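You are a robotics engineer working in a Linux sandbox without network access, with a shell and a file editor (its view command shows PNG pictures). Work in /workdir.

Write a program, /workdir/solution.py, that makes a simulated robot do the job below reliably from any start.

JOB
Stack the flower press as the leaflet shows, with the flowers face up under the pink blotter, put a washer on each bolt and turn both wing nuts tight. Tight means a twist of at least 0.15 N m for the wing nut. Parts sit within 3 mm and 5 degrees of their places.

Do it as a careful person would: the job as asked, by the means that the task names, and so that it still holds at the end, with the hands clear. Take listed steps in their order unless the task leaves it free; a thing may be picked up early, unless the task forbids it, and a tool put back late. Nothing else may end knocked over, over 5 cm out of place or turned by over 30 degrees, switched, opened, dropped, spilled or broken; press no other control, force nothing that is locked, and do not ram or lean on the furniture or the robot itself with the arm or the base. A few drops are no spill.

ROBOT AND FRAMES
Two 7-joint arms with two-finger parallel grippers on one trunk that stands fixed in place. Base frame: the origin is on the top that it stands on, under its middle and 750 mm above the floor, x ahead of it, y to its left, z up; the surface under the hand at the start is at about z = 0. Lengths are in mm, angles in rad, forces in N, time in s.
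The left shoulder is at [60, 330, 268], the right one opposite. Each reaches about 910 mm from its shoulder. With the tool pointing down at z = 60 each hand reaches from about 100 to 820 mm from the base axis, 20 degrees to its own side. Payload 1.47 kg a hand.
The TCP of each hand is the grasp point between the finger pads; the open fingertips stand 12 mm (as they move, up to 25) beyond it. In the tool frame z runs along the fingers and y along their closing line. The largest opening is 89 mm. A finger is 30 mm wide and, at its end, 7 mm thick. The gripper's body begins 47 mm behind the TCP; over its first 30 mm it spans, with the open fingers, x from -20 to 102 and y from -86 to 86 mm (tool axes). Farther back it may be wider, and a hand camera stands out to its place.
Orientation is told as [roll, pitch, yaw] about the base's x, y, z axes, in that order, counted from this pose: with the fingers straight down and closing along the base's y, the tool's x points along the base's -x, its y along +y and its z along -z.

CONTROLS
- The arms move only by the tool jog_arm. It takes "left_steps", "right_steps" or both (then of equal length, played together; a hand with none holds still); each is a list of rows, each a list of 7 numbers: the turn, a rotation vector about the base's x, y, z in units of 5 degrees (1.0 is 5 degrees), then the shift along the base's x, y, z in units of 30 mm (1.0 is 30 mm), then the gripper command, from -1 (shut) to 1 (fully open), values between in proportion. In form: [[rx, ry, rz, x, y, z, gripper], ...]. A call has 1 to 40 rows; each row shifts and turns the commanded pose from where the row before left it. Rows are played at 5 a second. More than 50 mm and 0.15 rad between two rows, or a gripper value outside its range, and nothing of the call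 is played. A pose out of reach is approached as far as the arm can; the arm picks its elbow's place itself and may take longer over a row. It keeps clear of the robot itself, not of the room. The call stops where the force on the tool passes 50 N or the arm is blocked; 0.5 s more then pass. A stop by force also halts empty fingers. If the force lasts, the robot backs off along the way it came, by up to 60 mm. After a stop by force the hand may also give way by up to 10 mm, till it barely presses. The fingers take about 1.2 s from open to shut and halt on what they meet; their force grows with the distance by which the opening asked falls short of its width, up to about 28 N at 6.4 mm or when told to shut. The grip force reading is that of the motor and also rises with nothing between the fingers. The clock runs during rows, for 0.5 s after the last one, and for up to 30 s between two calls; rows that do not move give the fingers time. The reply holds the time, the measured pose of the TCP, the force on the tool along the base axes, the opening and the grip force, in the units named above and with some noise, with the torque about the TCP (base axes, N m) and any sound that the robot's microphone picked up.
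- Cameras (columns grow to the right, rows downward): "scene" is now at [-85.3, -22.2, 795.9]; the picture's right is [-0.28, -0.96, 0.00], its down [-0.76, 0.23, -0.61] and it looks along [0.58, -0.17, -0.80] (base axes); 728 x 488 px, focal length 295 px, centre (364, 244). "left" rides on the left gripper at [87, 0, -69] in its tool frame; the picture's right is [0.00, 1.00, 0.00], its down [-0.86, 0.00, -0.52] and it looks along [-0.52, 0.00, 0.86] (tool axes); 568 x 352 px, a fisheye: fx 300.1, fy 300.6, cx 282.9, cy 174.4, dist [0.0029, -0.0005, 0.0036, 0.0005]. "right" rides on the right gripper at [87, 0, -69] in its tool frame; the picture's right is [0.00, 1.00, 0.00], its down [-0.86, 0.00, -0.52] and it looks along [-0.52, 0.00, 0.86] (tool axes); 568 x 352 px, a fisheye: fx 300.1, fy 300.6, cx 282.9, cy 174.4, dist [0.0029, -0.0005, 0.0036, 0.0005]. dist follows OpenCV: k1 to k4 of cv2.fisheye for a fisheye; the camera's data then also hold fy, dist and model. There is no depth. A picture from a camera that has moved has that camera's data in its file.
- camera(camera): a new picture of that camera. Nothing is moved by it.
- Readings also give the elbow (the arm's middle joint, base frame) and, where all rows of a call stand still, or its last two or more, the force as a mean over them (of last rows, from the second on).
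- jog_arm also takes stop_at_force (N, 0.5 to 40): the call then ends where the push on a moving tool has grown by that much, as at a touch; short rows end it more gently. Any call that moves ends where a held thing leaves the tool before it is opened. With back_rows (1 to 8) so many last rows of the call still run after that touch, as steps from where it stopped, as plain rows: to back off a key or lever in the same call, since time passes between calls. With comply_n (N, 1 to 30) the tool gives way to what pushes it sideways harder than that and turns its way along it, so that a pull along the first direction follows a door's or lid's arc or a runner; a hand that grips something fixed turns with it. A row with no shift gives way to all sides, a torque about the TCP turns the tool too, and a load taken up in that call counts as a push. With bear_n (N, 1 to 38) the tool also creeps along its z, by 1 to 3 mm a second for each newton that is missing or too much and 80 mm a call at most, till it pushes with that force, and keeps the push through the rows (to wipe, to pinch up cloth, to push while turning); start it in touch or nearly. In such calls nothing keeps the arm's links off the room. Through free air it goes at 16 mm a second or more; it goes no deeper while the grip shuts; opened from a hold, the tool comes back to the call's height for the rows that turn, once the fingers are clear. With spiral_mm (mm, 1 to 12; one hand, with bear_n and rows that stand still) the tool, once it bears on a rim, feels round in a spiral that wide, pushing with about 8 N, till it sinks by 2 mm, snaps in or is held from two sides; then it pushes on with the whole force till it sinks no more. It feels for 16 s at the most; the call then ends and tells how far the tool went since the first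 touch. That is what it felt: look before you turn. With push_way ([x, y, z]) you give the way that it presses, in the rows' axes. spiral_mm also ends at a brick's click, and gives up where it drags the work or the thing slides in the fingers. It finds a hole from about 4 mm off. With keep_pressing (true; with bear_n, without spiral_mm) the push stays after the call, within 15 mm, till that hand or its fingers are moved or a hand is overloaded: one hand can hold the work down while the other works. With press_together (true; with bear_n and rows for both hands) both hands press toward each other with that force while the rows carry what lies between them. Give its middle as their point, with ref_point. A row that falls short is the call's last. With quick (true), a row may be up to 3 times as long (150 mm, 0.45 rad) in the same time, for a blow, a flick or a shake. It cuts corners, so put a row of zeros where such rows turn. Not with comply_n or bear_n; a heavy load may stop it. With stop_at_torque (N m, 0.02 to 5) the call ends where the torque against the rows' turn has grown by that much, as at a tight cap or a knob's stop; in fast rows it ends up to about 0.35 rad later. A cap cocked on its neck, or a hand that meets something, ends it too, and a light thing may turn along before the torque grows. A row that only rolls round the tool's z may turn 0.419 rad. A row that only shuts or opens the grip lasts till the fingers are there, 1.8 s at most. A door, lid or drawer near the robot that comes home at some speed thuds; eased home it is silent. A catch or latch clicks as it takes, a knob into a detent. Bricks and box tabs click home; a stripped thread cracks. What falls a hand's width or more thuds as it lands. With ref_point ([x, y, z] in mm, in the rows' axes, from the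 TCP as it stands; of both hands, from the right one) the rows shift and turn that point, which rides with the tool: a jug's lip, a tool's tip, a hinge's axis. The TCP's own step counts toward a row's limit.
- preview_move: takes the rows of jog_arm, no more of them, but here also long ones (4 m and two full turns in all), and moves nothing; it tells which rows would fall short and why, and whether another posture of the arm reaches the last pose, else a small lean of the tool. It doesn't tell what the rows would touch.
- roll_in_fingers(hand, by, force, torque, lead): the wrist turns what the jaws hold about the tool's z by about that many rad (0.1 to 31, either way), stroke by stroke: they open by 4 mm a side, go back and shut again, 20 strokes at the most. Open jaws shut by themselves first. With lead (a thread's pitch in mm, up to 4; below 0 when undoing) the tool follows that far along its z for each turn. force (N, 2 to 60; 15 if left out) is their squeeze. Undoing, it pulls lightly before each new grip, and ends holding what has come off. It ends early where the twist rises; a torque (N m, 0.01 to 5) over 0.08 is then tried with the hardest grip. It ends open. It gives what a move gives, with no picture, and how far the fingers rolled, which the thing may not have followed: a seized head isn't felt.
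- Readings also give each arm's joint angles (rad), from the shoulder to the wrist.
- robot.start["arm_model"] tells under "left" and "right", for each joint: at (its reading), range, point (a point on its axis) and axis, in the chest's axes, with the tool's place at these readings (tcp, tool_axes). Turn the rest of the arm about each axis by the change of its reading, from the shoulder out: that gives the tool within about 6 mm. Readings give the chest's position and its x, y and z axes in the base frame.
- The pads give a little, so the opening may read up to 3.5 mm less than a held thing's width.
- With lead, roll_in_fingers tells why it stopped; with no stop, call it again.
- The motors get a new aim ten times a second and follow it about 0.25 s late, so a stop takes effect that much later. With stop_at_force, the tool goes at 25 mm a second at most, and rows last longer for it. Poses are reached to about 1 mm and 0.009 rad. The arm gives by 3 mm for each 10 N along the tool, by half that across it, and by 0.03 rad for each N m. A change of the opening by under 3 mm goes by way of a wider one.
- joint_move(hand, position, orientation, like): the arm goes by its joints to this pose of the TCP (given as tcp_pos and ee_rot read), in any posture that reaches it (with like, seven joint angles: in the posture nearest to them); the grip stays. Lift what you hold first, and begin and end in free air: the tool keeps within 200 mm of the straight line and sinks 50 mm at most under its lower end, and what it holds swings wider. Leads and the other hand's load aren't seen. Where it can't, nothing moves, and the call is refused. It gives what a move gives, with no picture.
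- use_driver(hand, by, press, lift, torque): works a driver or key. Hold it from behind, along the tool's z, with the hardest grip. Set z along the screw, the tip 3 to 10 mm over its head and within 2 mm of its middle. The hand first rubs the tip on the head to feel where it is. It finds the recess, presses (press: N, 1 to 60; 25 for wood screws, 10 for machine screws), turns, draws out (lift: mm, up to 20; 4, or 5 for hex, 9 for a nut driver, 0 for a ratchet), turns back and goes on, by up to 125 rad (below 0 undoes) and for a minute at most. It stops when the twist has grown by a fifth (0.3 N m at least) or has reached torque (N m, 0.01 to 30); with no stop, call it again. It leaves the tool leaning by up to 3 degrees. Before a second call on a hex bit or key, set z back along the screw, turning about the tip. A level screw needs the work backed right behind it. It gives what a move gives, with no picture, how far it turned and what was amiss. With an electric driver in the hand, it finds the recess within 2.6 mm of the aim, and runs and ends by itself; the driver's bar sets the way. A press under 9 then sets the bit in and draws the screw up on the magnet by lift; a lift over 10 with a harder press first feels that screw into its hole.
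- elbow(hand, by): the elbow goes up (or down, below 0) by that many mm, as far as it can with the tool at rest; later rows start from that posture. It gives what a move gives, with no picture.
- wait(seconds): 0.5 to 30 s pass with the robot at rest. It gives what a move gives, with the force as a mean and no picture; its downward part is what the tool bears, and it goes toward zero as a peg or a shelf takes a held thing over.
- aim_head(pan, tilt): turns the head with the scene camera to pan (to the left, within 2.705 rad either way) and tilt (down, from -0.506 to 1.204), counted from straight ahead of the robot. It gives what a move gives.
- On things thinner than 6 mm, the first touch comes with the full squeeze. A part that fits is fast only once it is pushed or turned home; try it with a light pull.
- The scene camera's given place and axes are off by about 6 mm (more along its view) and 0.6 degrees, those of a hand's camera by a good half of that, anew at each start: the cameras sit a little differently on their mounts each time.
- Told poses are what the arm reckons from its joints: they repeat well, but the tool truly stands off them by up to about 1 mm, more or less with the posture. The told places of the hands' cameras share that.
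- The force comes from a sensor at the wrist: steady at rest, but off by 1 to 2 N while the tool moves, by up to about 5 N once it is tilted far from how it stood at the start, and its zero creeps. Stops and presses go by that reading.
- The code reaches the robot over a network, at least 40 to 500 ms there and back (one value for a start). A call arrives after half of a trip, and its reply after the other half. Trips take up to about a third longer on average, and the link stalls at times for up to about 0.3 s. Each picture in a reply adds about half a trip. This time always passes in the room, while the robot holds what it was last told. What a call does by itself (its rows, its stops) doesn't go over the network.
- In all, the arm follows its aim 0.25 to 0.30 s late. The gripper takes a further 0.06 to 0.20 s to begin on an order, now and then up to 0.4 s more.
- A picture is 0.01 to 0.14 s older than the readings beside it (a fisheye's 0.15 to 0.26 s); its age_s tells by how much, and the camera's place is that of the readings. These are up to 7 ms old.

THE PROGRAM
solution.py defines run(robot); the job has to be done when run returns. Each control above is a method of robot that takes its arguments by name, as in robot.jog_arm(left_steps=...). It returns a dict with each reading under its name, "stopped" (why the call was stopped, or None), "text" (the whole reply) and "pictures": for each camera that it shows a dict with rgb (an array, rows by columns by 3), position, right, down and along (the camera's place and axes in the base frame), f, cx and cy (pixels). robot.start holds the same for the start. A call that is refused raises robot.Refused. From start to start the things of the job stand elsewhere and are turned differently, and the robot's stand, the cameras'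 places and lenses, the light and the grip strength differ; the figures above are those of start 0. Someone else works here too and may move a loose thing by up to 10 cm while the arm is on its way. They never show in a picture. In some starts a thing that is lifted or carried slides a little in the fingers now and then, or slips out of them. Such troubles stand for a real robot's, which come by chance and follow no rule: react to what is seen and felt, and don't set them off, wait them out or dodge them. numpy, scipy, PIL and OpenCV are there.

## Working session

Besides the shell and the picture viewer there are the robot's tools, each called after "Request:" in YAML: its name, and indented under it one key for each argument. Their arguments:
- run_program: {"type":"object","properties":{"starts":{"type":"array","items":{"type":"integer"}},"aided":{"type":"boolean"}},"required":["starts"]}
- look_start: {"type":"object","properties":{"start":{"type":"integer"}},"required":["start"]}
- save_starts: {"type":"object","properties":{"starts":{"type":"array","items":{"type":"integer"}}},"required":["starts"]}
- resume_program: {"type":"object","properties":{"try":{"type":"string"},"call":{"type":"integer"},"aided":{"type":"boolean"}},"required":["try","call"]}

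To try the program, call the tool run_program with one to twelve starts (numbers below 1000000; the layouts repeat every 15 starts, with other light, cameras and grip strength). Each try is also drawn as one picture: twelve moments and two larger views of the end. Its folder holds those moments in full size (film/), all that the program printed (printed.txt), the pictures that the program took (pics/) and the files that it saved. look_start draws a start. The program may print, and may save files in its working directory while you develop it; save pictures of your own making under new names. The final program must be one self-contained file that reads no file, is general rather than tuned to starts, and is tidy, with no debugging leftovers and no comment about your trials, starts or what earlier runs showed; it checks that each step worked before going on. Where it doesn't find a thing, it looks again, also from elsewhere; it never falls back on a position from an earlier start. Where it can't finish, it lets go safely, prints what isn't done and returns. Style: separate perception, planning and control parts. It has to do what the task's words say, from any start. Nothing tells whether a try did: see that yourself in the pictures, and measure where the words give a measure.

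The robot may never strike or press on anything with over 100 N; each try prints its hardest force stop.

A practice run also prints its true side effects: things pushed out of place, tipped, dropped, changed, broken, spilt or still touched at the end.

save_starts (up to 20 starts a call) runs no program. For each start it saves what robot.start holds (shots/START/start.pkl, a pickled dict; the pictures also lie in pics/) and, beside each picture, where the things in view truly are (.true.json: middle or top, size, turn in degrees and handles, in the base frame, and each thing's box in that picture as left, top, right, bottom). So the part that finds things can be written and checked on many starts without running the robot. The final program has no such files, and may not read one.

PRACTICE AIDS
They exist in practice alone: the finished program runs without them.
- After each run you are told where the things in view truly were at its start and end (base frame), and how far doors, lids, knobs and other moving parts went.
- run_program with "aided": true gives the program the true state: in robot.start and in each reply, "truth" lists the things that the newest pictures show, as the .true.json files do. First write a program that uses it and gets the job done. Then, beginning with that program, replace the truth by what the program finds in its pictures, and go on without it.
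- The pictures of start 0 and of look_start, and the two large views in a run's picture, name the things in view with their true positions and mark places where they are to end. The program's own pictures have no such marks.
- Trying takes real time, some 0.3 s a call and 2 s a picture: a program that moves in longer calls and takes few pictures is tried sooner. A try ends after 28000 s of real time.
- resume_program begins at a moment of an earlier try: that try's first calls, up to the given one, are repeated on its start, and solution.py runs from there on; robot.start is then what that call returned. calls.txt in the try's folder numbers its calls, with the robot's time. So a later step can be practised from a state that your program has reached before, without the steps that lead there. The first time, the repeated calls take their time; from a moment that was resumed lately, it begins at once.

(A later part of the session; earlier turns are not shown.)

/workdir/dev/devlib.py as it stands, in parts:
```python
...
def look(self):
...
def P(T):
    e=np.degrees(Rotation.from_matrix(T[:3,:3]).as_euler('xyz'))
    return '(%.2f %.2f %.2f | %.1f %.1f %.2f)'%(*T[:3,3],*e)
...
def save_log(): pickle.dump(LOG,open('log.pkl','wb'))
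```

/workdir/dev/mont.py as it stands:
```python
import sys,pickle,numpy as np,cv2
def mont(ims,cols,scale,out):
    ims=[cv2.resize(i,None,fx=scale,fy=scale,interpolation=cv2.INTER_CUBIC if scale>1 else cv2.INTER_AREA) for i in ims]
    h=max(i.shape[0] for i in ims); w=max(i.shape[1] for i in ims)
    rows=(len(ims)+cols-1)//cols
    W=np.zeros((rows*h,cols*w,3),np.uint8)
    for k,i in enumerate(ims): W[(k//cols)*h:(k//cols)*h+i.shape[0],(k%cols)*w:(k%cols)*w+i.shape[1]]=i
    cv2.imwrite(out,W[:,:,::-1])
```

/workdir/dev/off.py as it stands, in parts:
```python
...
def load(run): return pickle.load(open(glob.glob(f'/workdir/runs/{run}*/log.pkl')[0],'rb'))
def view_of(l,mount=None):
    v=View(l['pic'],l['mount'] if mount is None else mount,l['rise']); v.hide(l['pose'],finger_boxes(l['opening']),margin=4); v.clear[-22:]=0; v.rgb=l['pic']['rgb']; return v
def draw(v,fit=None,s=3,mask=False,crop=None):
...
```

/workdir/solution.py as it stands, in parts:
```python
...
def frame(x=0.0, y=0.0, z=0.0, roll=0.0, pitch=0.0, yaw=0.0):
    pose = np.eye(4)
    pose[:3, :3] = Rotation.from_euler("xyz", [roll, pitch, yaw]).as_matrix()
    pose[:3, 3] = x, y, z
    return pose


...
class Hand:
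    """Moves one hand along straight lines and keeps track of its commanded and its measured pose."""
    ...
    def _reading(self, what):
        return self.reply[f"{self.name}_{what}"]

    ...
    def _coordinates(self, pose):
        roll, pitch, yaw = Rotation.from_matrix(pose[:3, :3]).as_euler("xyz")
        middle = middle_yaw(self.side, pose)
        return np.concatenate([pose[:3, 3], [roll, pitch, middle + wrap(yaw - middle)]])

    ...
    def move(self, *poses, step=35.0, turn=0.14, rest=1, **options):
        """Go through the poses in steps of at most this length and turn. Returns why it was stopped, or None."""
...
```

```bash
cd /workdir && cat runs/010_start0/printed.txt | cut -c1-180 | grep -v "^   pic" | head -40; python - <<'E'
exec(open('/workdir/dev/off.py').read())
L=load('010')
mont([draw(view_of(l),None,3,False,(284,215,60)) for l in L],4,.85,'/workdir/pics/m0.png')
E
```

```text
   . 463 l n14 (436.00 88.50 79.10 | 0.2 0.0 -87.89) w43.5 g0 F[-0.4, -0.4, 0.0] Tz0.01   
   . 465 l n2 (436.10 88.40 79.10 | 0.2 0.0 -87.89) w13.4 g0 F[0.0, -0.4, -0.3] Tz0.01   
   . 466 l n1 (436.00 88.70 79.00 | 0.0 0.1 -90.93) w13.4 g0 F[-0.2, -0.6, -0.2] Tz0.01   
T 269.1 [ 0.13 -0.02  0.02] [ 0.  -0.8 -0.4] [0.9, 0.4, -0.1] []
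   . 468 l n1 (436.00 88.60 79.00 | 0.1 0.1 -93.56) w13.4 g0 F[0.0, -0.4, -0.1] Tz0.01   
T 266.3 [ 0.05 -0.01  0.02] [ 0.  -0.4  0. ] [0.9, 0.6, -0.3] []
   . 470 l n1 (436.00 88.70 79.00 | 0.1 0.1 -96.72) w13.4 g0 F[-0.1, -0.4, -0.5] Tz0.02   
T 263.4 [0.03 0.   0.02] [ 0.1 -0.2 -0.2] [1.0, 0.1, -0.1] []
   . 472 l n1 (436.20 88.90 79.00 | 0.1 -0.4 -99.29) w13.4 g0 F[-0.2, -0.5, -0.3] Tz0.01   
T 260.5 [ 0.06 -0.03  0.01] [-0.2 -0.4 -0.2] [0.7, 0.0, -0.4] []
[([435.0, 27.0, 35.0], -91.0), ([437.0, 89.0, 59.0], -88.0), ([630.0, 97.0, 9.0], 175.0)]
   . 474 l n1 (436.20 88.80 79.10 | 0.1 -0.3 -102.27) w13.4 g0 F[-0.3, -0.7, -0.2] Tz0.02   
T 257.7 [ 0.14 -0.02  0.02] [ 0.  -1.  -0.4] [1.0, 0.6, -0.3] []
   . 475 l n1 (436.00 88.70 79.00 | 0.1 -0.3 -105.31) w13.4 g0 F[0.2, -1.0, -0.3] Tz0.01   
T 254.8 [0.09 0.   0.02] [ 0.  -0.6 -0.3] [0.8, 0.4, -0.2] []
   . 477 l n1 (436.30 88.90 78.90 | 0.1 -0.3 -107.89) w14.1 g1 F[0.7, -0.5, -0.6] Tz0.02   
T 251.9 [ 0.08 -0.07  0.03] [ 0.5 -0.5 -0.6] [0.8, 0.1, -0.3] []
   . 480 l n1 (435.70 88.80 79.00 | 0.2 -0.2 -110.58) w14.7 g4 F[1.2, -0.2, -0.2] Tz0.13   
T 249.1 [ 0.1  -0.02  0.11] [ 0.6 -0.6 -0.3] [-1.0, -0.4, -0.3] []
[([434.0, 27.0, 35.0], -91.0), ([436.0, 89.0, 59.0], -88.0), ([630.0, 97.0, 9.0], 175.0)]
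   . 482 l n1 (436.20 89.10 79.00 | 0.2 -0.1 -113.39) w16.0 g7 F[0.9, -0.3, 0.0] Tz0.22   
T 246.2 [ 0.06 -0.05  0.19] [ 1.3  0.2 -0.1] [-0.8, 0.3, -0.3] []
   . 484 l n1 (436.40 88.60 79.10 | 0.1 0.0 -116.14) w17.3 g9 F[2.0, 1.2, -0.4] Tz0.29   
T 243.4 [ 0.09 -0.07  0.28] [ 2.   1.1 -0.5] [-1.0, -0.5, -0.2] []
   . 486 l n1 (436.30 88.50 79.10 | -0.1 -0.2 -118.72) w18.2 g17 F[2.0, -0.5, 0.0] Tz0.39   
T 240.5 [ 0.01 -0.03  0.4 ] [ 1.8 -0.6  0. ] [-1.6, 0.6, -0.5] []
   . 489 l n1 (436.20 88.90 79.20 | 0.3 0.0 -121.30) w19.2 g17 F[2.8, -1.5, 0.1] Tz0.49   
T 237.6 [ 0.03 -0.1   0.47] [ 2.9 -1.4 -0.1] [-2.0, 0.9, -0.4] []
[([435.0, 27.0, 35.0], -92.0), ([436.0, 89.0, 59.0], -89.0), ([630.0, 97.0, 9.0], 175.0)]
   . 490 l n1 (436.80 88.90 79.30 | 0.2 0.0 -124.10) w20.5 g20 F[3.1, -0.4, -0.2] Tz0.56   
T 234.8 [ 0.01 -0.11  0.53] [ 3.  -0.2  0. ] [-2.2, 1.1, -0.2] []
   . 493 l n1 (436.80 88.90 79.30 | 0.0 0.0 -126.80) w21.8 g28 F[2.9, -1.6, -0.3] Tz0.61   
T 231.9 [ 0.   -0.11  0.6 ] [ 2.8 -1.6 -0.3] [-2.3, 1.5, -0.2] []
   . 495 l n1 (437.20 88.50 79.40 | 0.1 0.1 -129.32) w22.4 g28 F[3.4, -1.7, -0.3] Tz0.76   
T 229.0 [ 0.05 -0.06  0.73] [ 3.2 -1.6 -0.1] [-3.0, 1.4, -0.2] []
   . 497 l n1 (437.00 88.80 79.50 | 0.1 -0.1 -132.41) w23.7 g27 F[4.0, -1.6, -0.3] Tz0.74   
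T 226.2 [ 0.02 -0.09  0.68] [ 3.4 -1.5 -0.1] [-3.3, 1.7, -0.2] []
[([435.0, 28.0, 36.0], -93.0), ([437.0, 90.0, 59.0], -90.0), ([630.0, 97.0, 9.0], 175.0)]
   . 499 l n1 (437.30 88.60 79.60 | 0.3 0.0 -135.39) w24.3 g28 F[3.3, -2.2, -0.4] Tz0.71   
T 223.3 [ 0.04 -0.08  0.67] [ 3.  -2.4 -0.3] [-2.6, 2.1, -0.2] []
```

View /workdir/pics/m0.png

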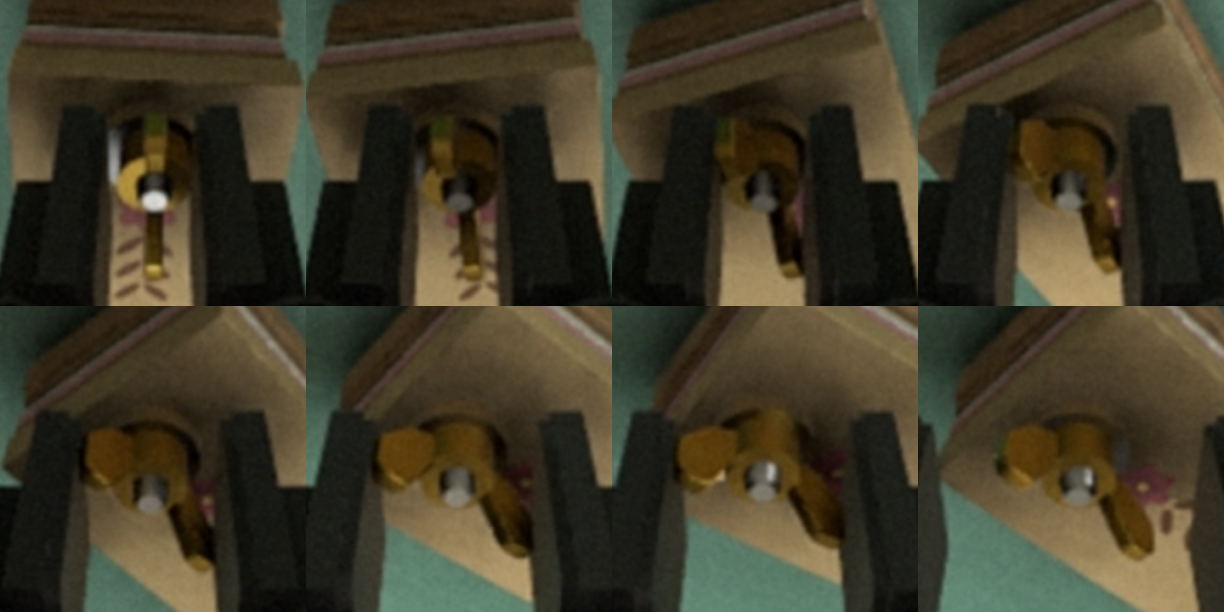

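```bash
cd /workdir && cat > dev/e7.py <<'E'
Hand._play=_play
def eye_at(x,y,z,pitch,yaw):
    return frame(x,y,z,pitch=np.radians(pitch),yaw=yaw)@frame(87,0,-69)
def run(robot):
  try:
    left,right=Hand(robot,'left'),Hand(robot,'right')
    for h in (left,right):
        h.asked_opening=0
        h.move(frame(430,400*h.side,240,yaw=h.side*np.pi/2))
    s=robot.camera(camera='scene'); pickle.dump(s,open('scene.pkl','wb'))
    for h in (right,left):
        for y in (290,90):
            st=h.move(eye_at(500,y*h.side,320,25,np.pi),rest=2); h.look()
            if st: print(st)
        if h is left:
            h.move(eye_at(540,0,250,-15,np.pi),rest=2); h.look()
            r=robot.preview_move(left_steps=[[0,0,0,0,0,0,-1],[0,0,0,14,0,0,-1]]); print({k:v for k,v in r.items() if k!='truth'})
            r=robot.preview_move(left_steps=[[0,0,0,1,0,0,-1]]); print({k:v for k,v in r.items() if k!='truth'})
        else: h.move(frame(430,400*h.side,240,yaw=h.side*np.pi/2))
  finally: save_log()
E
cat src/*.py dev/devlib.py dev/e7.py > solution.py
```

```text
(no output)
```

Request:
run_program:
  starts: [15,16,17,18,19,20,21,22]
  aided: true

```text
start 15: the program ran to its end; ended at 29 s after 16 calls; force stops 0; side effects: none; picture: runs/011_start15/film.png
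truly, at the start (base frame, mm): flower press base middle [344.0, 52.0, 35.0], turned -76.0 degrees; corrugated spacer middle [534.0, -170.0, 18.0], turned 89.0 degrees; flower blotter middle [367.0, 222.0, 18.0], turned 89.0 degrees; plain blotter middle [453.0, 221.0, 18.0], turned 89.0 degrees; corrugated spacer middle [362.0, -168.0, 18.0], turned 89.0 degrees; flower press top middle [448.0, -169.0, 21.0], turned 89.0 degrees; thick washer middle [520.0, -25.0, 17.0], turned 89.0 degrees; thick washer middle [521.0, 75.0, 17.0], turned 89.0 degrees; wing nut middle [554.0, 236.0, 17.0], turned -30.0 degrees; wing nut middle [630.0, 97.0, 9.0], turned 175.0 degrees; press leaflet middle [175.0, 60.0, 133.0], turned 90.0 degrees; pressing board middle [450.0, 26.0, 9.0], turned 89.0 degrees
truly, at the end (base frame, mm): flower press base middle [344.0, 52.0, 35.0], turned -76.0 degrees; corrugated spacer middle [534.0, -170.0, 18.0], turned 89.0 degrees; flower blotter middle [367.0, 222.0, 18.0], turned 89.0 degrees; plain blotter middle [453.0, 221.0, 18.0], turned 89.0 degrees; corrugated spacer middle [362.0, -168.0, 18.0], turned 89.0 degrees; flower press top middle [448.0, -169.0, 21.0], turned 89.0 degrees; thick washer middle [520.0, -25.0, 17.0], turned 89.0 degrees; thick washer middle [521.0, 75.0, 17.0], turned 89.0 degrees; wing nut middle [554.0, 236.0, 17.0], turned -30.0 degrees; wing nut middle [630.0, 97.0, 9.0], turned 175.0 degrees; pressing board middle [450.0, 26.0, 9.0], turned 89.0 degrees; press leaflet middle [175.0, 60.0, 133.0], turned 90.0 degrees; white divider middle [245.0, -680.0, 29.0], turned 180.0 degrees; slotted stand middle [245.0, -680.0, 10.0], turned 90.0 degrees
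   pic 0 right ['run', '<module>']
   pic 1 right ['run', '<module>']
   pic 2 left ['run', '<module>']
   pic 3 left ['run', '<module>']
   pic 4 left ['run', '<module>']
{'stopped': None, 'text': 'left hand would fall short: row 2 (row 2: the arm is stretched; short by 253.0 mm and 0.0 rad; no clear posture reaches the last pose from here)', 'left hand would fall short': 'row 2 (row 2: the arm is stretched; short by 253.0 mm and 0.0 rad; no clear posture reaches the last pose from here)', 'pictures': {}}
{'stopped': None, 'text': 'every row is in reach', 'every row is in reach': '', 'pictures': {}}

start 16: the program ran to its end; ended at 24 s after 16 calls; force stops 0; side effects: none; picture: runs/011_start16/film.png
truly, at the start (base frame, mm): flower press base middle [384.0, 58.0, 35.0], turned -150.0 degrees; corrugated spacer middle [536.0, -135.0, 18.0], turned 90.0 degrees; flower blotter middle [364.0, 255.0, 18.0], turned 90.0 degrees; plain blotter middle [450.0, 255.0, 18.0], turned 90.0 degrees; corrugated spacer middle [364.0, -135.0, 18.0], turned 90.0 degrees; flower press top middle [450.0, -135.0, 21.0], turned 90.0 degrees; thick washer middle [520.0, 10.0, 17.0], turned 90.0 degrees; thick washer middle [520.0, 110.0, 17.0], turned 90.0 degrees; wing nut middle [610.0, 34.0, 9.0], turned 139.0 degrees; wing nut middle [297.0, 242.0, 9.0], turned -71.0 degrees; press leaflet middle [181.0, -7.0, 133.0], turned 93.0 degrees; pressing board middle [450.0, 60.0, 9.0], turned 90.0 degrees
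truly, at the end (base frame, mm): flower press base middle [384.0, 58.0, 35.0], turned -150.0 degrees; corrugated spacer middle [536.0, -135.0, 18.0], turned 90.0 degrees; flower blotter middle [364.0, 255.0, 18.0], turned 90.0 degrees; plain blotter middle [450.0, 255.0, 18.0], turned 90.0 degrees; corrugated spacer middle [364.0, -135.0, 18.0], turned 90.0 degrees; flower press top middle [450.0, -135.0, 21.0], turned 90.0 degrees; thick washer middle [520.0, 10.0, 17.0], turned 90.0 degrees; thick washer middle [520.0, 110.0, 17.0], turned 90.0 degrees; wing nut middle [610.0, 34.0, 9.0], turned 139.0 degrees; wing nut middle [297.0, 242.0, 9.0], turned -71.0 degrees; pressing board middle [450.0, 60.0, 9.0], turned 90.0 degrees; press leaflet middle [181.0, -7.0, 133.0], turned 93.0 degrees; white divider middle [245.0, -680.0, 29.0], turned 180.0 degrees; slotted stand middle [245.0, -680.0, 10.0], turned 90.0 degrees
   pic 0 right ['run', '<module>']
   pic 1 right ['run', '<module>']
   pic 2 left ['run', '<module>']
   pic 3 left ['run', '<module>']
   pic 4 left ['run', '<module>']
{'stopped': None, 'text': 'left hand would fall short: row 2 (row 2: the arm is stretched; short by 252.0 mm and 0.0 rad; no clear posture reaches the last pose from here)', 'left hand would fall short': 'row 2 (row 2: the arm is stretched; short by 252.0 mm and 0.0 rad; no clear posture reaches the last pose from here)', 'pictures': {}}
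{'stopped': None, 'text': 'every row is in reach', 'every row is in reach': '', 'pictures': {}}

start 17: the program ran to its end; ended at 24 s after 16 calls; force stops 0; side effects: none; picture: runs/011_start17/film.png
truly, at the start (base frame, mm): flower press base middle [412.0, -13.0, 35.0], turned 20.0 degrees; corrugated spacer middle [564.0, -231.0, 18.0], turned 93.0 degrees; flower blotter middle [369.0, 148.0, 18.0], turned 93.0 degrees; plain blotter middle [455.0, 153.0, 18.0], turned 93.0 degrees; corrugated spacer middle [392.0, -241.0, 18.0], turned 93.0 degrees; flower press top middle [478.0, -236.0, 21.0], turned 93.0 degrees; thick washer middle [539.0, -87.0, 17.0], turned 93.0 degrees; thick washer middle [533.0, 13.0, 17.0], turned 93.0 degrees; wing nut middle [552.0, -48.0, 17.0], turned 35.0 degrees; wing nut middle [592.0, 111.0, 10.0], turned -151.0 degrees; press leaflet middle [188.0, -28.0, 133.0], turned 89.0 degrees; pressing board middle [466.0, -42.0, 9.0], turned 93.0 degrees
truly, at the end (base frame, mm): flower press base middle [412.0, -13.0, 35.0], turned 20.0 degrees; corrugated spacer middle [564.0, -231.0, 18.0], turned 93.0 degrees; flower blotter middle [369.0, 148.0, 18.0], turned 93.0 degrees; plain blotter middle [455.0, 153.0, 18.0], turned 93.0 degrees; corrugated spacer middle [392.0, -241.0, 18.0], turned 93.0 degrees; flower press top middle [478.0, -236.0, 21.0], turned 93.0 degrees; thick washer middle [539.0, -87.0, 17.0], turned 93.0 degrees; thick washer middle [533.0, 13.0, 17.0], turned 93.0 degrees; wing nut middle [552.0, -48.0, 17.0], turned 35.0 degrees; wing nut middle [592.0, 111.0, 10.0], turned -151.0 degrees; pressing board middle [466.0, -42.0, 9.0], turned 93.0 degrees; press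 leaflet middle [188.0, -28.0, 133.0], turned 89.0 degrees
   pic 0 right ['run', '<module>']
   pic 1 right ['run', '<module>']
   pic 2 left ['run', '<module>']
   pic 3 left ['run', '<module>']
   pic 4 left ['run', '<module>']
{'stopped': None, 'text': 'left hand would fall short: row 2 (row 2: the arm is stretched; short by 253.0 mm and 0.0 rad; no clear posture reaches the last pose from here)', 'left hand would fall short': 'row 2 (row 2: the arm is stretched; short by 253.0 mm and 0.0 rad; no clear posture reaches the last pose from here)', 'pictures': {}}
{'stopped': None, 'text': 'every row is in reach', 'every row is in reach': '', 'pictures': {}}

start 18: the program ran to its end; ended at 25 s after 16 calls; force stops 0; side effects: none; picture: runs/011_start18/film.png
truly, at the start (base frame, mm): flower press base middle [374.0, -75.0, 35.0], turned -28.0 degrees; corrugated spacer middle [536.0, -235.0, 18.0], turned 90.0 degrees; flower blotter middle [364.0, 155.0, 18.0], turned 90.0 degrees; plain blotter middle [450.0, 155.0, 18.0], turned 90.0 degrees; corrugated spacer middle [364.0, -235.0, 18.0], turned 90.0 degrees; flower press top middle [450.0, -235.0, 21.0], turned 90.0 degrees; thick washer middle [520.0, -90.0, 17.0], turned 90.0 degrees; thick washer middle [520.0, 10.0, 17.0], turned 90.0 degrees; wing nut middle [357.0, 32.0, 17.0], turned -84.0 degrees; wing nut middle [605.0, 15.0, 9.0], turned 111.0 degrees; pressing board middle [450.0, -40.0, 9.0], turned 90.0 degrees; press leaflet middle [179.0, 41.0, 133.0], turned 90.0 degrees
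truly, at the end (base frame, mm): flower press base middle [374.0, -75.0, 35.0], turned -28.0 degrees; corrugated spacer middle [536.0, -235.0, 18.0], turned 90.0 degrees; flower blotter middle [364.0, 155.0, 18.0], turned 90.0 degrees; plain blotter middle [450.0, 155.0, 18.0], turned 90.0 degrees; corrugated spacer middle [364.0, -235.0, 18.0], turned 90.0 degrees; flower press top middle [450.0, -235.0, 21.0], turned 90.0 degrees; thick washer middle [520.0, -90.0, 17.0], turned 90.0 degrees; thick washer middle [520.0, 10.0, 17.0], turned 90.0 degrees; wing nut middle [357.0, 32.0, 17.0], turned -84.0 degrees; wing nut middle [605.0, 15.0, 9.0], turned 111.0 degrees; pressing board middle [450.0, -40.0, 9.0], turned 90.0 degrees; press leaflet middle [204.0, 51.0, 133.0], turned 83.0 degrees
   pic 0 right ['run', '<module>']
   pic 1 right ['run', '<module>']
   pic 2 left ['run', '<module>']
   pic 3 left ['run', '<module>']
   pic 4 left ['run', '<module>']
{'stopped': None, 'text': 'left hand would fall short: row 2 (row 2: the arm is stretched; short by 254.0 mm and 0.0 rad; no clear posture reaches the last pose from here)', 'left hand would fall short': 'row 2 (row 2: the arm is stretched; short by 254.0 mm and 0.0 rad; no clear posture reaches the last pose from here)', 'pictures': {}}
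{'stopped': None, 'text': 'every row is in reach', 'every row is in reach': '', 'pictures': {}}

start 19: the program ran to its end; ended at 30 s after 16 calls; force stops 0; side effects: none; picture: runs/011_start19/film.png
truly, at the start (base frame, mm): flower press base middle [595.0, 139.0, 32.0], turned 82.0 degrees; corrugated spacer middle [536.0, -285.0, 18.0], turned 90.0 degrees; flower blotter middle [364.0, 105.0, 18.0], turned 90.0 degrees; plain blotter middle [450.0, 105.0, 18.0], turned 90.0 degrees; corrugated spacer middle [364.0, -285.0, 18.0], turned 90.0 degrees; flower press top middle [450.0, -285.0, 21.0], turned 90.0 degrees; thick washer middle [520.0, -140.0, 17.0], turned 90.0 degrees; thick washer middle [520.0, -40.0, 17.0], turned 90.0 degrees; wing nut middle [613.0, -14.0, 9.0], turned -57.0 degrees; wing nut middle [465.0, -107.0, 17.0], turned 147.0 degrees; press leaflet middle [204.0, 16.0, 133.0], turned 88.0 degrees; pressing board middle [450.0, -90.0, 9.0], turned 90.0 degrees
truly, at the end (base frame, mm): flower press base middle [595.0, 139.0, 32.0], turned 82.0 degrees; corrugated spacer middle [536.0, -285.0, 18.0], turned 90.0 degrees; flower blotter middle [364.0, 105.0, 18.0], turned 90.0 degrees; plain blotter middle [450.0, 105.0, 18.0], turned 90.0 degrees; corrugated spacer middle [364.0, -285.0, 18.0], turned 90.0 degrees; flower press top middle [450.0, -285.0, 21.0], turned 90.0 degrees; thick washer middle [520.0, -140.0, 17.0], turned 90.0 degrees; thick washer middle [520.0, -40.0, 17.0], turned 90.0 degrees; wing nut middle [613.0, -14.0, 9.0], turned -57.0 degrees; wing nut middle [465.0, -107.0, 17.0], turned 147.0 degrees; pressing board middle [450.0, -90.0, 9.0], turned 90.0 degrees; press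 leaflet middle [204.0, 16.0, 133.0], turned 88.0 degrees
   pic 0 right ['run', '<module>']
   pic 1 right ['run', '<module>']
   pic 2 left ['run', '<module>']
   pic 3 left ['run', '<module>']
   pic 4 left ['run', '<module>']
{'stopped': None, 'text': 'left hand would fall short: row 2 (row 2: the arm is stretched; short by 253.0 mm and 0.0 rad; no clear posture reaches the last pose from here)', 'left hand would fall short': 'row 2 (row 2: the arm is stretched; short by 253.0 mm and 0.0 rad; no clear posture reaches the last pose from here)', 'pictures': {}}
{'stopped': None, 'text': 'every row is in reach', 'every row is in reach': '', 'pictures': {}}

start 20: the program ran to its end; ended at 23 s after 16 calls; force stops 0; side effects: none; picture: runs/011_start20/film.png
truly, at the start (base frame, mm): flower press base middle [349.0, -12.0, 35.0], turned -76.0 degrees; corrugated spacer middle [536.0, -235.0, 18.0], turned 90.0 degrees; flower blotter middle [364.0, 155.0, 18.0], turned 90.0 degrees; plain blotter middle [450.0, 155.0, 18.0], turned 90.0 degrees; corrugated spacer middle [364.0, -235.0, 18.0], turned 90.0 degrees; flower press top middle [450.0, -235.0, 21.0], turned 90.0 degrees; thick washer middle [520.0, -90.0, 17.0], turned 90.0 degrees; thick washer middle [520.0, 10.0, 17.0], turned 90.0 degrees; wing nut middle [564.0, -51.0, 17.0], turned 122.0 degrees; wing nut middle [623.0, -137.0, 9.0], turned 140.0 degrees; press leaflet middle [184.0, -4.0, 133.0], turned 88.0 degrees; pressing board middle [450.0, -40.0, 9.0], turned 90.0 degrees
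truly, at the end (base frame, mm): flower press base middle [349.0, -12.0, 35.0], turned -76.0 degrees; corrugated spacer middle [536.0, -235.0, 18.0], turned 90.0 degrees; flower blotter middle [364.0, 155.0, 18.0], turned 90.0 degrees; plain blotter middle [450.0, 155.0, 18.0], turned 90.0 degrees; corrugated spacer middle [364.0, -235.0, 18.0], turned 90.0 degrees; flower press top middle [450.0, -235.0, 21.0], turned 90.0 degrees; thick washer middle [520.0, -90.0, 17.0], turned 90.0 degrees; thick washer middle [520.0, 10.0, 17.0], turned 90.0 degrees; wing nut middle [564.0, -51.0, 17.0], turned 122.0 degrees; wing nut middle [623.0, -137.0, 9.0], turned 140.0 degrees; pressing board middle [450.0, -40.0, 9.0], turned 90.0 degrees; press leaflet middle [184.0, -4.0, 133.0], turned 88.0 degrees
   pic 0 right ['run', '<module>']
   pic 1 right ['run', '<module>']
   pic 2 left ['run', '<module>']
   pic 3 left ['run', '<module>']
   pic 4 left ['run', '<module>']
{'stopped': None, 'text': 'left hand would fall short: row 2 (row 2: the arm is stretched; short by 252.0 mm and 0.0 rad; no clear posture reaches the last pose from here)', 'left hand would fall short': 'row 2 (row 2: the arm is stretched; short by 252.0 mm and 0.0 rad; no clear posture reaches the last pose from here)', 'pictures': {}}
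{'stopped': None, 'text': 'every row is in reach', 'every row is in reach': '', 'pictures': {}}

start 21: the program ran to its end; ended at 30 s after 16 calls; force stops 0; side effects: none; picture: runs/011_start21/film.png
truly, at the start (base frame, mm): flower press base middle [393.0, -18.0, 35.0], turned -3.0 degrees; corrugated spacer middle [536.0, -237.0, 18.0], turned 89.0 degrees; flower blotter middle [372.0, 156.0, 18.0], turned 89.0 degrees; plain blotter middle [458.0, 154.0, 18.0], turned 89.0 degrees; corrugated spacer middle [364.0, -234.0, 18.0], turned 89.0 degrees; flower press top middle [450.0, -235.0, 21.0], turned 89.0 degrees; thick washer middle [523.0, -92.0, 17.0], turned 89.0 degrees; thick washer middle [525.0, 8.0, 17.0], turned 89.0 degrees; wing nut middle [548.0, 171.0, 17.0], turned 73.0 degrees; wing nut middle [621.0, 71.0, 9.0], turned 86.0 degrees; pressing board middle [454.0, -41.0, 9.0], turned 89.0 degrees; press leaflet middle [181.0, 0.0, 133.0], turned 88.0 degrees
truly, at the end (base frame, mm): flower press base middle [393.0, -18.0, 35.0], turned -3.0 degrees; corrugated spacer middle [536.0, -237.0, 18.0], turned 89.0 degrees; flower blotter middle [372.0, 156.0, 18.0], turned 89.0 degrees; plain blotter middle [458.0, 154.0, 18.0], turned 89.0 degrees; corrugated spacer middle [364.0, -234.0, 18.0], turned 89.0 degrees; flower press top middle [450.0, -235.0, 21.0], turned 89.0 degrees; thick washer middle [523.0, -92.0, 17.0], turned 89.0 degrees; thick washer middle [525.0, 8.0, 17.0], turned 89.0 degrees; wing nut middle [548.0, 171.0, 17.0], turned 73.0 degrees; wing nut middle [621.0, 71.0, 9.0], turned 86.0 degrees; pressing board middle [454.0, -41.0, 9.0], turned 89.0 degrees; press leaflet middle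 [181.0, 0.0, 133.0], turned 88.0 degrees
   pic 0 right ['run', '<module>']
   pic 1 right ['run', '<module>']
   pic 2 left ['run', '<module>']
   pic 3 left ['run', '<module>']
   pic 4 left ['run', '<module>']
{'stopped': None, 'text': 'left hand would fall short: row 2 (row 2: the arm is stretched; short by 252.0 mm and 0.0 rad; no clear posture reaches the last pose from here)', 'left hand would fall short': 'row 2 (row 2: the arm is stretched; short by 252.0 mm and 0.0 rad; no clear posture reaches the last pose from here)', 'pictures': {}}
{'stopped': None, 'text': 'every row is in reach', 'every row is in reach': '', 'pictures': {}}

start 22: the program ran to its end; ended at 29 s after 16 calls; force stops 0; side effects: none; picture: runs/011_start22/film.png
truly, at the start (base frame, mm): flower press base middle [360.0, -115.0, 34.0], turned -4.0 degrees; corrugated spacer middle [536.0, -235.0, 18.0], turned 90.0 degrees; flower blotter middle [364.0, 155.0, 18.0], turned 90.0 degrees; plain blotter middle [450.0, 155.0, 18.0], turned 90.0 degrees; corrugated spacer middle [364.0, -235.0, 18.0], turned 90.0 degrees; flower press top middle [450.0, -235.0, 21.0], turned 90.0 degrees; thick washer middle [520.0, -90.0, 17.0], turned 90.0 degrees; thick washer middle [520.0, 10.0, 17.0], turned 90.0 degrees; wing nut middle [528.0, 70.0, 17.0], turned 73.0 degrees; wing nut middle [560.0, -120.0, 17.0], turned -70.0 degrees; pressing board middle [450.0, -40.0, 9.0], turned 90.0 degrees; press leaflet middle [175.0, -40.0, 133.0], turned 90.0 degrees
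truly, at the end (base frame, mm): flower press base middle [360.0, -115.0, 34.0], turned -4.0 degrees; corrugated spacer middle [536.0, -235.0, 18.0], turned 90.0 degrees; flower blotter middle [364.0, 155.0, 18.0], turned 90.0 degrees; plain blotter middle [450.0, 155.0, 18.0], turned 90.0 degrees; corrugated spacer middle [364.0, -235.0, 18.0], turned 90.0 degrees; flower press top middle [450.0, -235.0, 21.0], turned 90.0 degrees; thick washer middle [520.0, -90.0, 17.0], turned 90.0 degrees; thick washer middle [520.0, 10.0, 17.0], turned 90.0 degrees; wing nut middle [528.0, 70.0, 17.0], turned 73.0 degrees; wing nut middle [560.0, -120.0, 17.0], turned -70.0 degrees; pressing board middle [450.0, -40.0, 9.0], turned 90.0 degrees; press leaflet middle [175.0, -40.0, 133.0], turned 90.0 degrees
   pic 0 right ['run', '<module>']
   pic 1 right ['run', '<module>']
   pic 2 left ['run', '<module>']
   pic 3 left ['run', '<module>']
   pic 4 left ['run', '<module>']
{'stopped': None, 'text': 'left hand would fall short: row 2 (row 2: the arm is stretched; short by 252.0 mm and 0.0 rad; no clear posture reaches the last pose from here)', 'left hand would fall short': 'row 2 (row 2: the arm is stretched; short by 252.0 mm and 0.0 rad; no clear posture reaches the last pose from here)', 'pictures': {}}
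{'stopped': None, 'text': 'every row is in reach', 'every row is in reach': '', 'pictures': {}}
```

```bash
cd /workdir && ls runs/011_start18/film; cat runs/011_start18/calls.txt | tr '\n' ';'; python - <<'E'
exec(open('/workdir/dev/off.py').read())
L=load('011_start18')
for l in L: print(l['t'],[(t['centre'],t['yaw']) for t in l['truth'] if 'leaflet' in t['name']])
s=pickle.load(open('runs/011_start18/scene.pkl','rb')); print([(t['centre'],t['yaw']) for t in s['truth'] if 'leaflet' in t['name']])
E
```

```text
00_0s.png
01_6s.png
02_6s.png
03_7s.png
04_7s.png
05_13s.png
06_13s.png
07_20s.png
08_20s.png
09_25s.png
10_25s.png
11_25s.png
1 3.2 s jog_arm;2 6.5 s jog_arm;3 6.6 s camera;4 10.2 s jog_arm;5 10.3 s camera;6 12.7 s jog_arm;7 12.9 s camera;8 16.2 s jog_arm;9 19.7 s jog_arm;10 19.9 s camera;11 22.2 s jog_arm;12 22.4 s camera;13 24.5 s jog_arm;14 24.7 s camera;15 24.9 s preview_move;16 25.1 s preview_move;10.2 [([184.0, 43.0, 133.0], 89.0)]
12.7 [([184.0, 43.0, 133.0], 89.0)]
19.7 [([190.0, 45.0, 133.0], 87.0)]
22.2 [([194.0, 46.0, 133.0], 86.0)]
24.5 [([204.0, 51.0, 133.0], 83.0)]
[]
```

View /workdir/runs/011_start18/film.png

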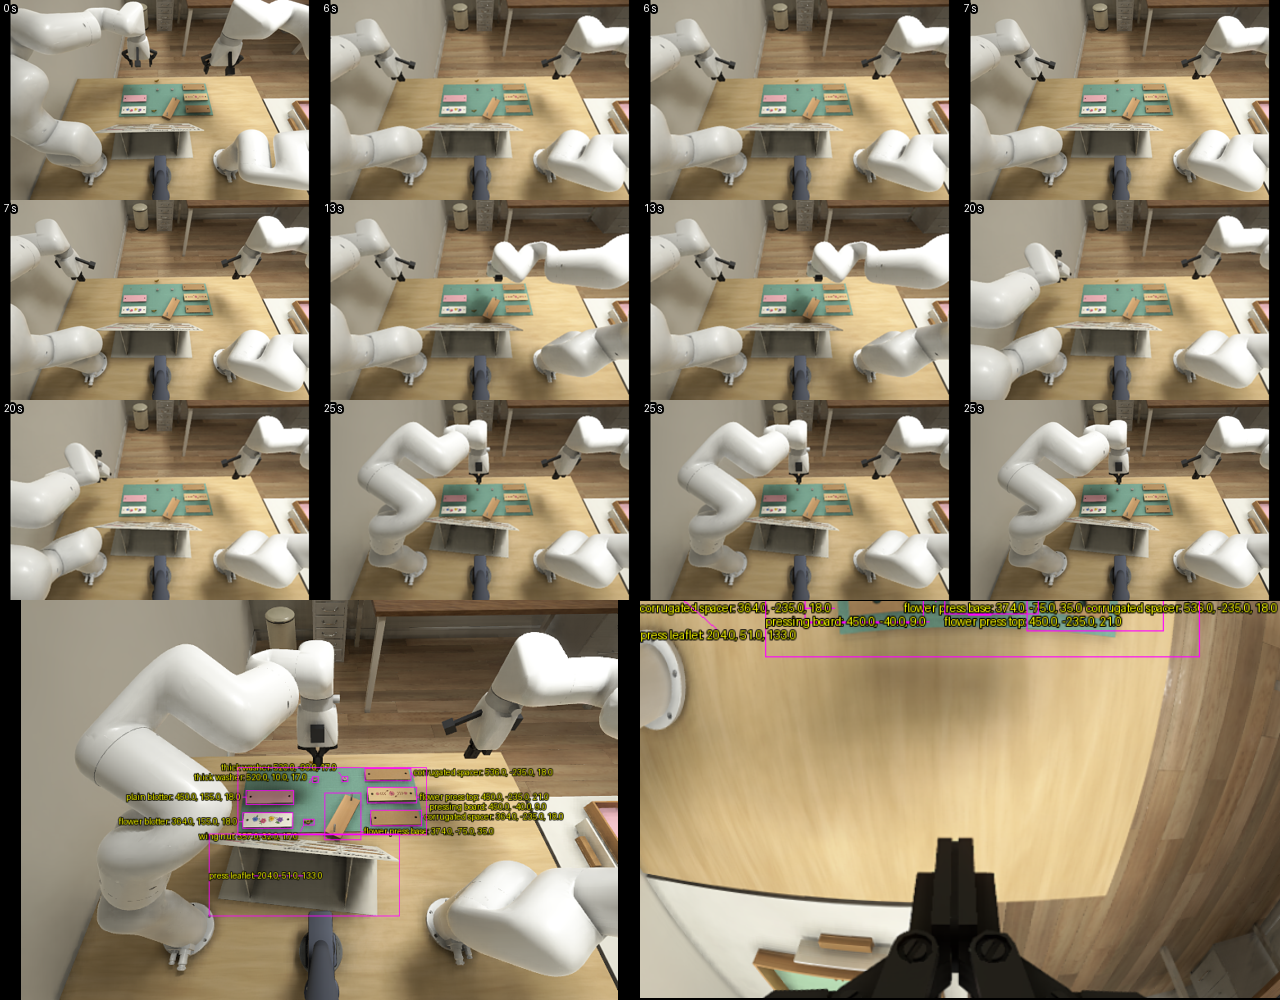

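```bash
cd /workdir && python - <<'E'
import pickle,numpy as np,json,glob
for s in range(15):
    st=pickle.load(open(f'shots/{s}/start.pkl','rb'))
    T={}
    for f in glob.glob(f'shots/{s}/pics/*.true.json'):
        for t in json.load(open(f))['things']: T[t['name']]=t
    l=T['press leaflet']; a=np.radians(l['yaw']); u=np.array([np.cos(a),np.sin(a)]); n=np.array([u[1],-u[0]])
    c=[np.array(l['centre'][:2])-38*n+k*210*u for k in (1,-1)]
    d=[c[0]-[60,330],c[1]-[60,-330]]
    print(s,'L',np.round(np.degrees(st['left_joint angles'])).astype(int).tolist(),'R',np.round(np.degrees(st['right_joint angles'])).astype(int).tolist(),[round(np.linalg.norm(x)) for x in d],[round(np.degrees(np.arctan2(x[1],x[0]))) for x in d],np.round(st['left_tcp_pos']).astype(int).tolist(),np.round(st['right_tcp_pos']).astype(int).tolist(),st['arm_model']['left']['point'][0],st['chest position'])
E
python - <<'E'
exec(open('/workdir/dev/off.py').read())
from PIL import Image
ims=[np.array(Image.open(f'/workdir/runs/011_start18/film/{n}.png'))[...,:3] for n in ('00_0s','01_6s','07_20s','09_25s')]
print(ims[0].shape)
mont([i[i.shape[0]//3:,:i.shape[1]//2] for i in ims],4,1,'/workdir/pics/m0.png')
E
```

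```text
0 L [77, -33, -64, 122, -30, 76, -154] R [-77, 32, 93, 107, -32, 77, -156] [98, 196] [-38, 67] [474, 328, 261] [550, -330, 261] [60.0, 330.0, 0.0] [-0.2, -0.0, 268.1]
1 L [38, -22, -16, 125, -6, 76, -156] R [47, -20, -11, 120, -4, 80, -142] [148, 146] [-61, 50] [410, 214, 304] [374, -116, 330] [60.0, 330.0, 0.0] [-0.0, -0.1, 268.0]
2 L [22, -2, 5, 114, 0, 68, -153] R [82, -30, -48, 120, -22, 81, -139] [175, 127] [-58, 47] [477, 120, 259] [422, -191, 312] [60.0, 330.0, 0.0] [0.0, 0.0, 267.9]
3 L [40, -12, -14, 120, -3, 73, -152] R [72, -46, -42, 129, -29, 89, -139] [113, 180] [-44, 63] [437, 154, 290] [379, -267, 313] [60.0, 330.0, 0.0] [0.1, 0.0, 268.0]
4 L [38, -21, -16, 124, -6, 76, -156] R [81, -30, -52, 130, -24, 71, -138] [153, 169] [-42, 54] [414, 208, 306] [420, -194, 250] [60.0, 330.0, 0.0] [-0.1, 0.2, 267.8]
5 L [43, -17, -6, 113, -2, 84, -143] R [78, -35, -46, 123, -25, 84, -139] [154, 141] [-53, 56] [378, 102, 357] [408, -218, 314] [60.0, 330.0, 0.0] [-0.1, 0.1, 268.1]
6 L [62, -27, -24, 124, -11, 82, -138] R [77, -37, -45, 125, -25, 84, -138] [149, 143] [-53, 58] [362, 148, 330] [404, -226, 310] [60.0, 330.0, 0.0] [-0.1, 0.0, 268.0]
7 L [80, -14, -54, 121, -12, 68, -149] R [63, -40, -25, 127, -16, 91, -137] [178, 111] [-64, 46] [464, 174, 256] [331, -209, 355] [60.0, 330.0, 0.0] [-0.1, -0.1, 268.2]
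8 L [68, -50, -40, 122, -30, 98, -146] R [17, 16, 23, 85, -6, 80, -140] [141, 161] [-55, 51] [371, 327, 358] [508, -4, 303] [60.0, 330.0, 0.0] [-0.0, 0.1, 268.0]
9 L [83, -43, -45, 119, -29, 94, -135] R [53, -9, -23, 116, -4, 73, -149] [180, 123] [-58, 45] [395, 242, 351] [445, -128, 291] [60.0, 330.0, 0.0] [0.1, -0.0, 267.9]
10 L [70, -41, -42, 132, -27, 82, -141] R [-61, -34, 48, 126, 25, 79, 157] [119, 164] [-55, 60] [387, 253, 288] [434, -329, 289] [60.0, 330.0, 0.0] [-0.0, 0.2, 268.2]
11 L [48, -15, -9, 114, -3, 81, -141] R [79, -35, -47, 125, -25, 81, -138] [179, 127] [-68, 36] [381, 88, 341] [411, -213, 300] [60.0, 330.0, 0.0] [0.1, 0.1, 268.1]
12 L [74, -52, -53, 129, -39, 89, -145] R [38, -12, 1, 115, 0, 77, -141] [142, 149] [-60, 52] [411, 341, 283] [386, -66, 317] [60.0, 330.0, 0.0] [0.1, 0.0, 268.0]
13 L [39, -15, -14, 124, -4, 70, -153] R [59, -28, -22, 123, -10, 83, -139] [152, 137] [-56, 56] [431, 170, 272] [360, -154, 339] [60.0, 330.0, 0.0] [-0.2, -0.1, 268.0]
14 L [61, -21, -22, 123, -8, 77, -138] R [70, -50, -40, 131, -30, 92, -139] [195, 134] [-60, 32] [374, 116, 310] [363, -286, 319] [60.0, 330.0, 0.0] [0.0, -0.2, 268.1]
(400, 640, 3)
```

View /workdir/pics/m0.png

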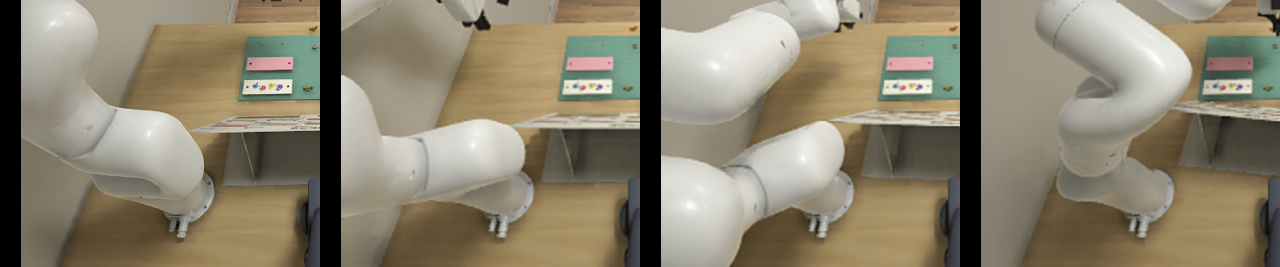

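```bash
cd /workdir && cat > dev/e8.py <<'E'
Hand._play=_play
def eye_at(x,y,z,pitch,yaw):
    return frame(x,y,z,pitch=np.radians(pitch),yaw=yaw)@frame(87,0,-69)
def run(robot):
    left,right=Hand(robot,'left'),Hand(robot,'right')
    out=open('j.txt','w')
    def J(h,tag):
        s=robot.camera(camera='scene')
        print(tag,h.name,np.round(np.degrees(h._reading('joint angles'))).astype(int).tolist(),np.round(h._reading('elbow')).astype(int).tolist(),[(t['centre'][:2],t['yaw']) for t in s['truth'] if 'leaflet' in t['name']],P(h.pose),file=out,flush=True)
    for h,like in ((left,[-100,35,100,125,-30,75,-60]),(right,[100,-35,-100,125,30,75,60])):
        J(h,'start')
        p=frame(430,400*h.side,240,yaw=h.side*np.pi/2)
        try:
            h.reply=robot.joint_move(hand=h.name,position=p[:3,3].tolist(),orientation=[0,0,h.side*np.pi/2],like=np.radians(like).tolist()); h.aim=h._coordinates(p)
        except robot.Refused as e: print('refused',e,file=out); h.move(p)
        J(h,'park')
    for h in (right,left):
        s=h.side
        for i,p in enumerate((eye_at(500,290*s,320,25,np.pi),eye_at(500,90*s,320,25,np.pi),frame(540,0,110,yaw=s*np.pi),frame(430,-60*s,90,yaw=s*4.7),frame(350,0,110,yaw=s*2.4),frame(364,280*s,80,yaw=s*1.57),frame(430,60*s,90,yaw=s*1.57),frame(430,400*s,240,yaw=s*np.pi/2))):
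            h.move(p,rest=2); J(h,i)
E
cat src/*.py dev/devlib.py dev/e8.py > solution.py
```

```text
(no output)
```

Request:
run_program:
  starts: [18,22]
  aided: true

```text
start 18: the program ran to its end; ended at 60 s after 38 calls; force stops 0; side effects: pressed on wallx- with the arm or base; picture: runs/012_start18/film.png
truly, at the start (base frame, mm): flower press base middle [374.0, -75.0, 35.0], turned -28.0 degrees; corrugated spacer middle [536.0, -235.0, 18.0], turned 90.0 degrees; flower blotter middle [364.0, 155.0, 18.0], turned 90.0 degrees; plain blotter middle [450.0, 155.0, 18.0], turned 90.0 degrees; corrugated spacer middle [364.0, -235.0, 18.0], turned 90.0 degrees; flower press top middle [450.0, -235.0, 21.0], turned 90.0 degrees; thick washer middle [520.0, -90.0, 17.0], turned 90.0 degrees; thick washer middle [520.0, 10.0, 17.0], turned 90.0 degrees; wing nut middle [357.0, 32.0, 17.0], turned -84.0 degrees; wing nut middle [605.0, 15.0, 9.0], turned 111.0 degrees; pressing board middle [450.0, -40.0, 9.0], turned 90.0 degrees; press leaflet middle [179.0, 41.0, 133.0], turned 90.0 degrees
truly, at the end (base frame, mm): flower press base middle [367.0, -47.0, 34.0], turned 0.0 degrees; corrugated spacer middle [536.0, -235.0, 18.0], turned 90.0 degrees; flower blotter middle [364.0, 155.0, 18.0], turned 90.0 degrees; plain blotter middle [450.0, 155.0, 18.0], turned 90.0 degrees; corrugated spacer middle [364.0, -235.0, 18.0], turned 90.0 degrees; flower press top middle [450.0, -235.0, 21.0], turned 90.0 degrees; thick washer middle [520.0, -90.0, 17.0], turned 90.0 degrees; thick washer middle [520.0, 10.0, 17.0], turned 90.0 degrees; wing nut middle [357.0, 32.0, 17.0], turned -84.0 degrees; wing nut middle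 [605.0, 15.0, 9.0], turned 111.0 degrees; press leaflet middle [200.0, 54.0, 133.0], turned 82.0 degrees; pressing board middle [450.0, -40.0, 9.0], turned 90.0 degrees

start 22: the program ran to its end; ended at 68 s after 38 calls; force stops 0; side effects: none; picture: runs/012_start22/film.png
truly, at the start (base frame, mm): flower press base middle [360.0, -115.0, 34.0], turned -4.0 degrees; corrugated spacer middle [536.0, -235.0, 18.0], turned 90.0 degrees; flower blotter middle [364.0, 155.0, 18.0], turned 90.0 degrees; plain blotter middle [450.0, 155.0, 18.0], turned 90.0 degrees; corrugated spacer middle [364.0, -235.0, 18.0], turned 90.0 degrees; flower press top middle [450.0, -235.0, 21.0], turned 90.0 degrees; thick washer middle [520.0, -90.0, 17.0], turned 90.0 degrees; thick washer middle [520.0, 10.0, 17.0], turned 90.0 degrees; wing nut middle [528.0, 70.0, 17.0], turned 73.0 degrees; wing nut middle [560.0, -120.0, 17.0], turned -70.0 degrees; pressing board middle [450.0, -40.0, 9.0], turned 90.0 degrees; press leaflet middle [175.0, -40.0, 133.0], turned 90.0 degrees
truly, at the end (base frame, mm): flower press base middle [360.0, -115.0, 34.0], turned -4.0 degrees; corrugated spacer middle [536.0, -235.0, 18.0], turned 90.0 degrees; flower blotter middle [364.0, 155.0, 18.0], turned 90.0 degrees; plain blotter middle [450.0, 155.0, 18.0], turned 90.0 degrees; corrugated spacer middle [364.0, -235.0, 18.0], turned 90.0 degrees; flower press top middle [450.0, -235.0, 21.0], turned 90.0 degrees; thick washer middle [520.0, -90.0, 17.0], turned 90.0 degrees; thick washer middle [520.0, 10.0, 17.0], turned 90.0 degrees; wing nut middle [528.0, 70.0, 17.0], turned 73.0 degrees; wing nut middle [560.0, -120.0, 17.0], turned -70.0 degrees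; pressing board middle [450.0, -40.0, 9.0], turned 90.0 degrees
```

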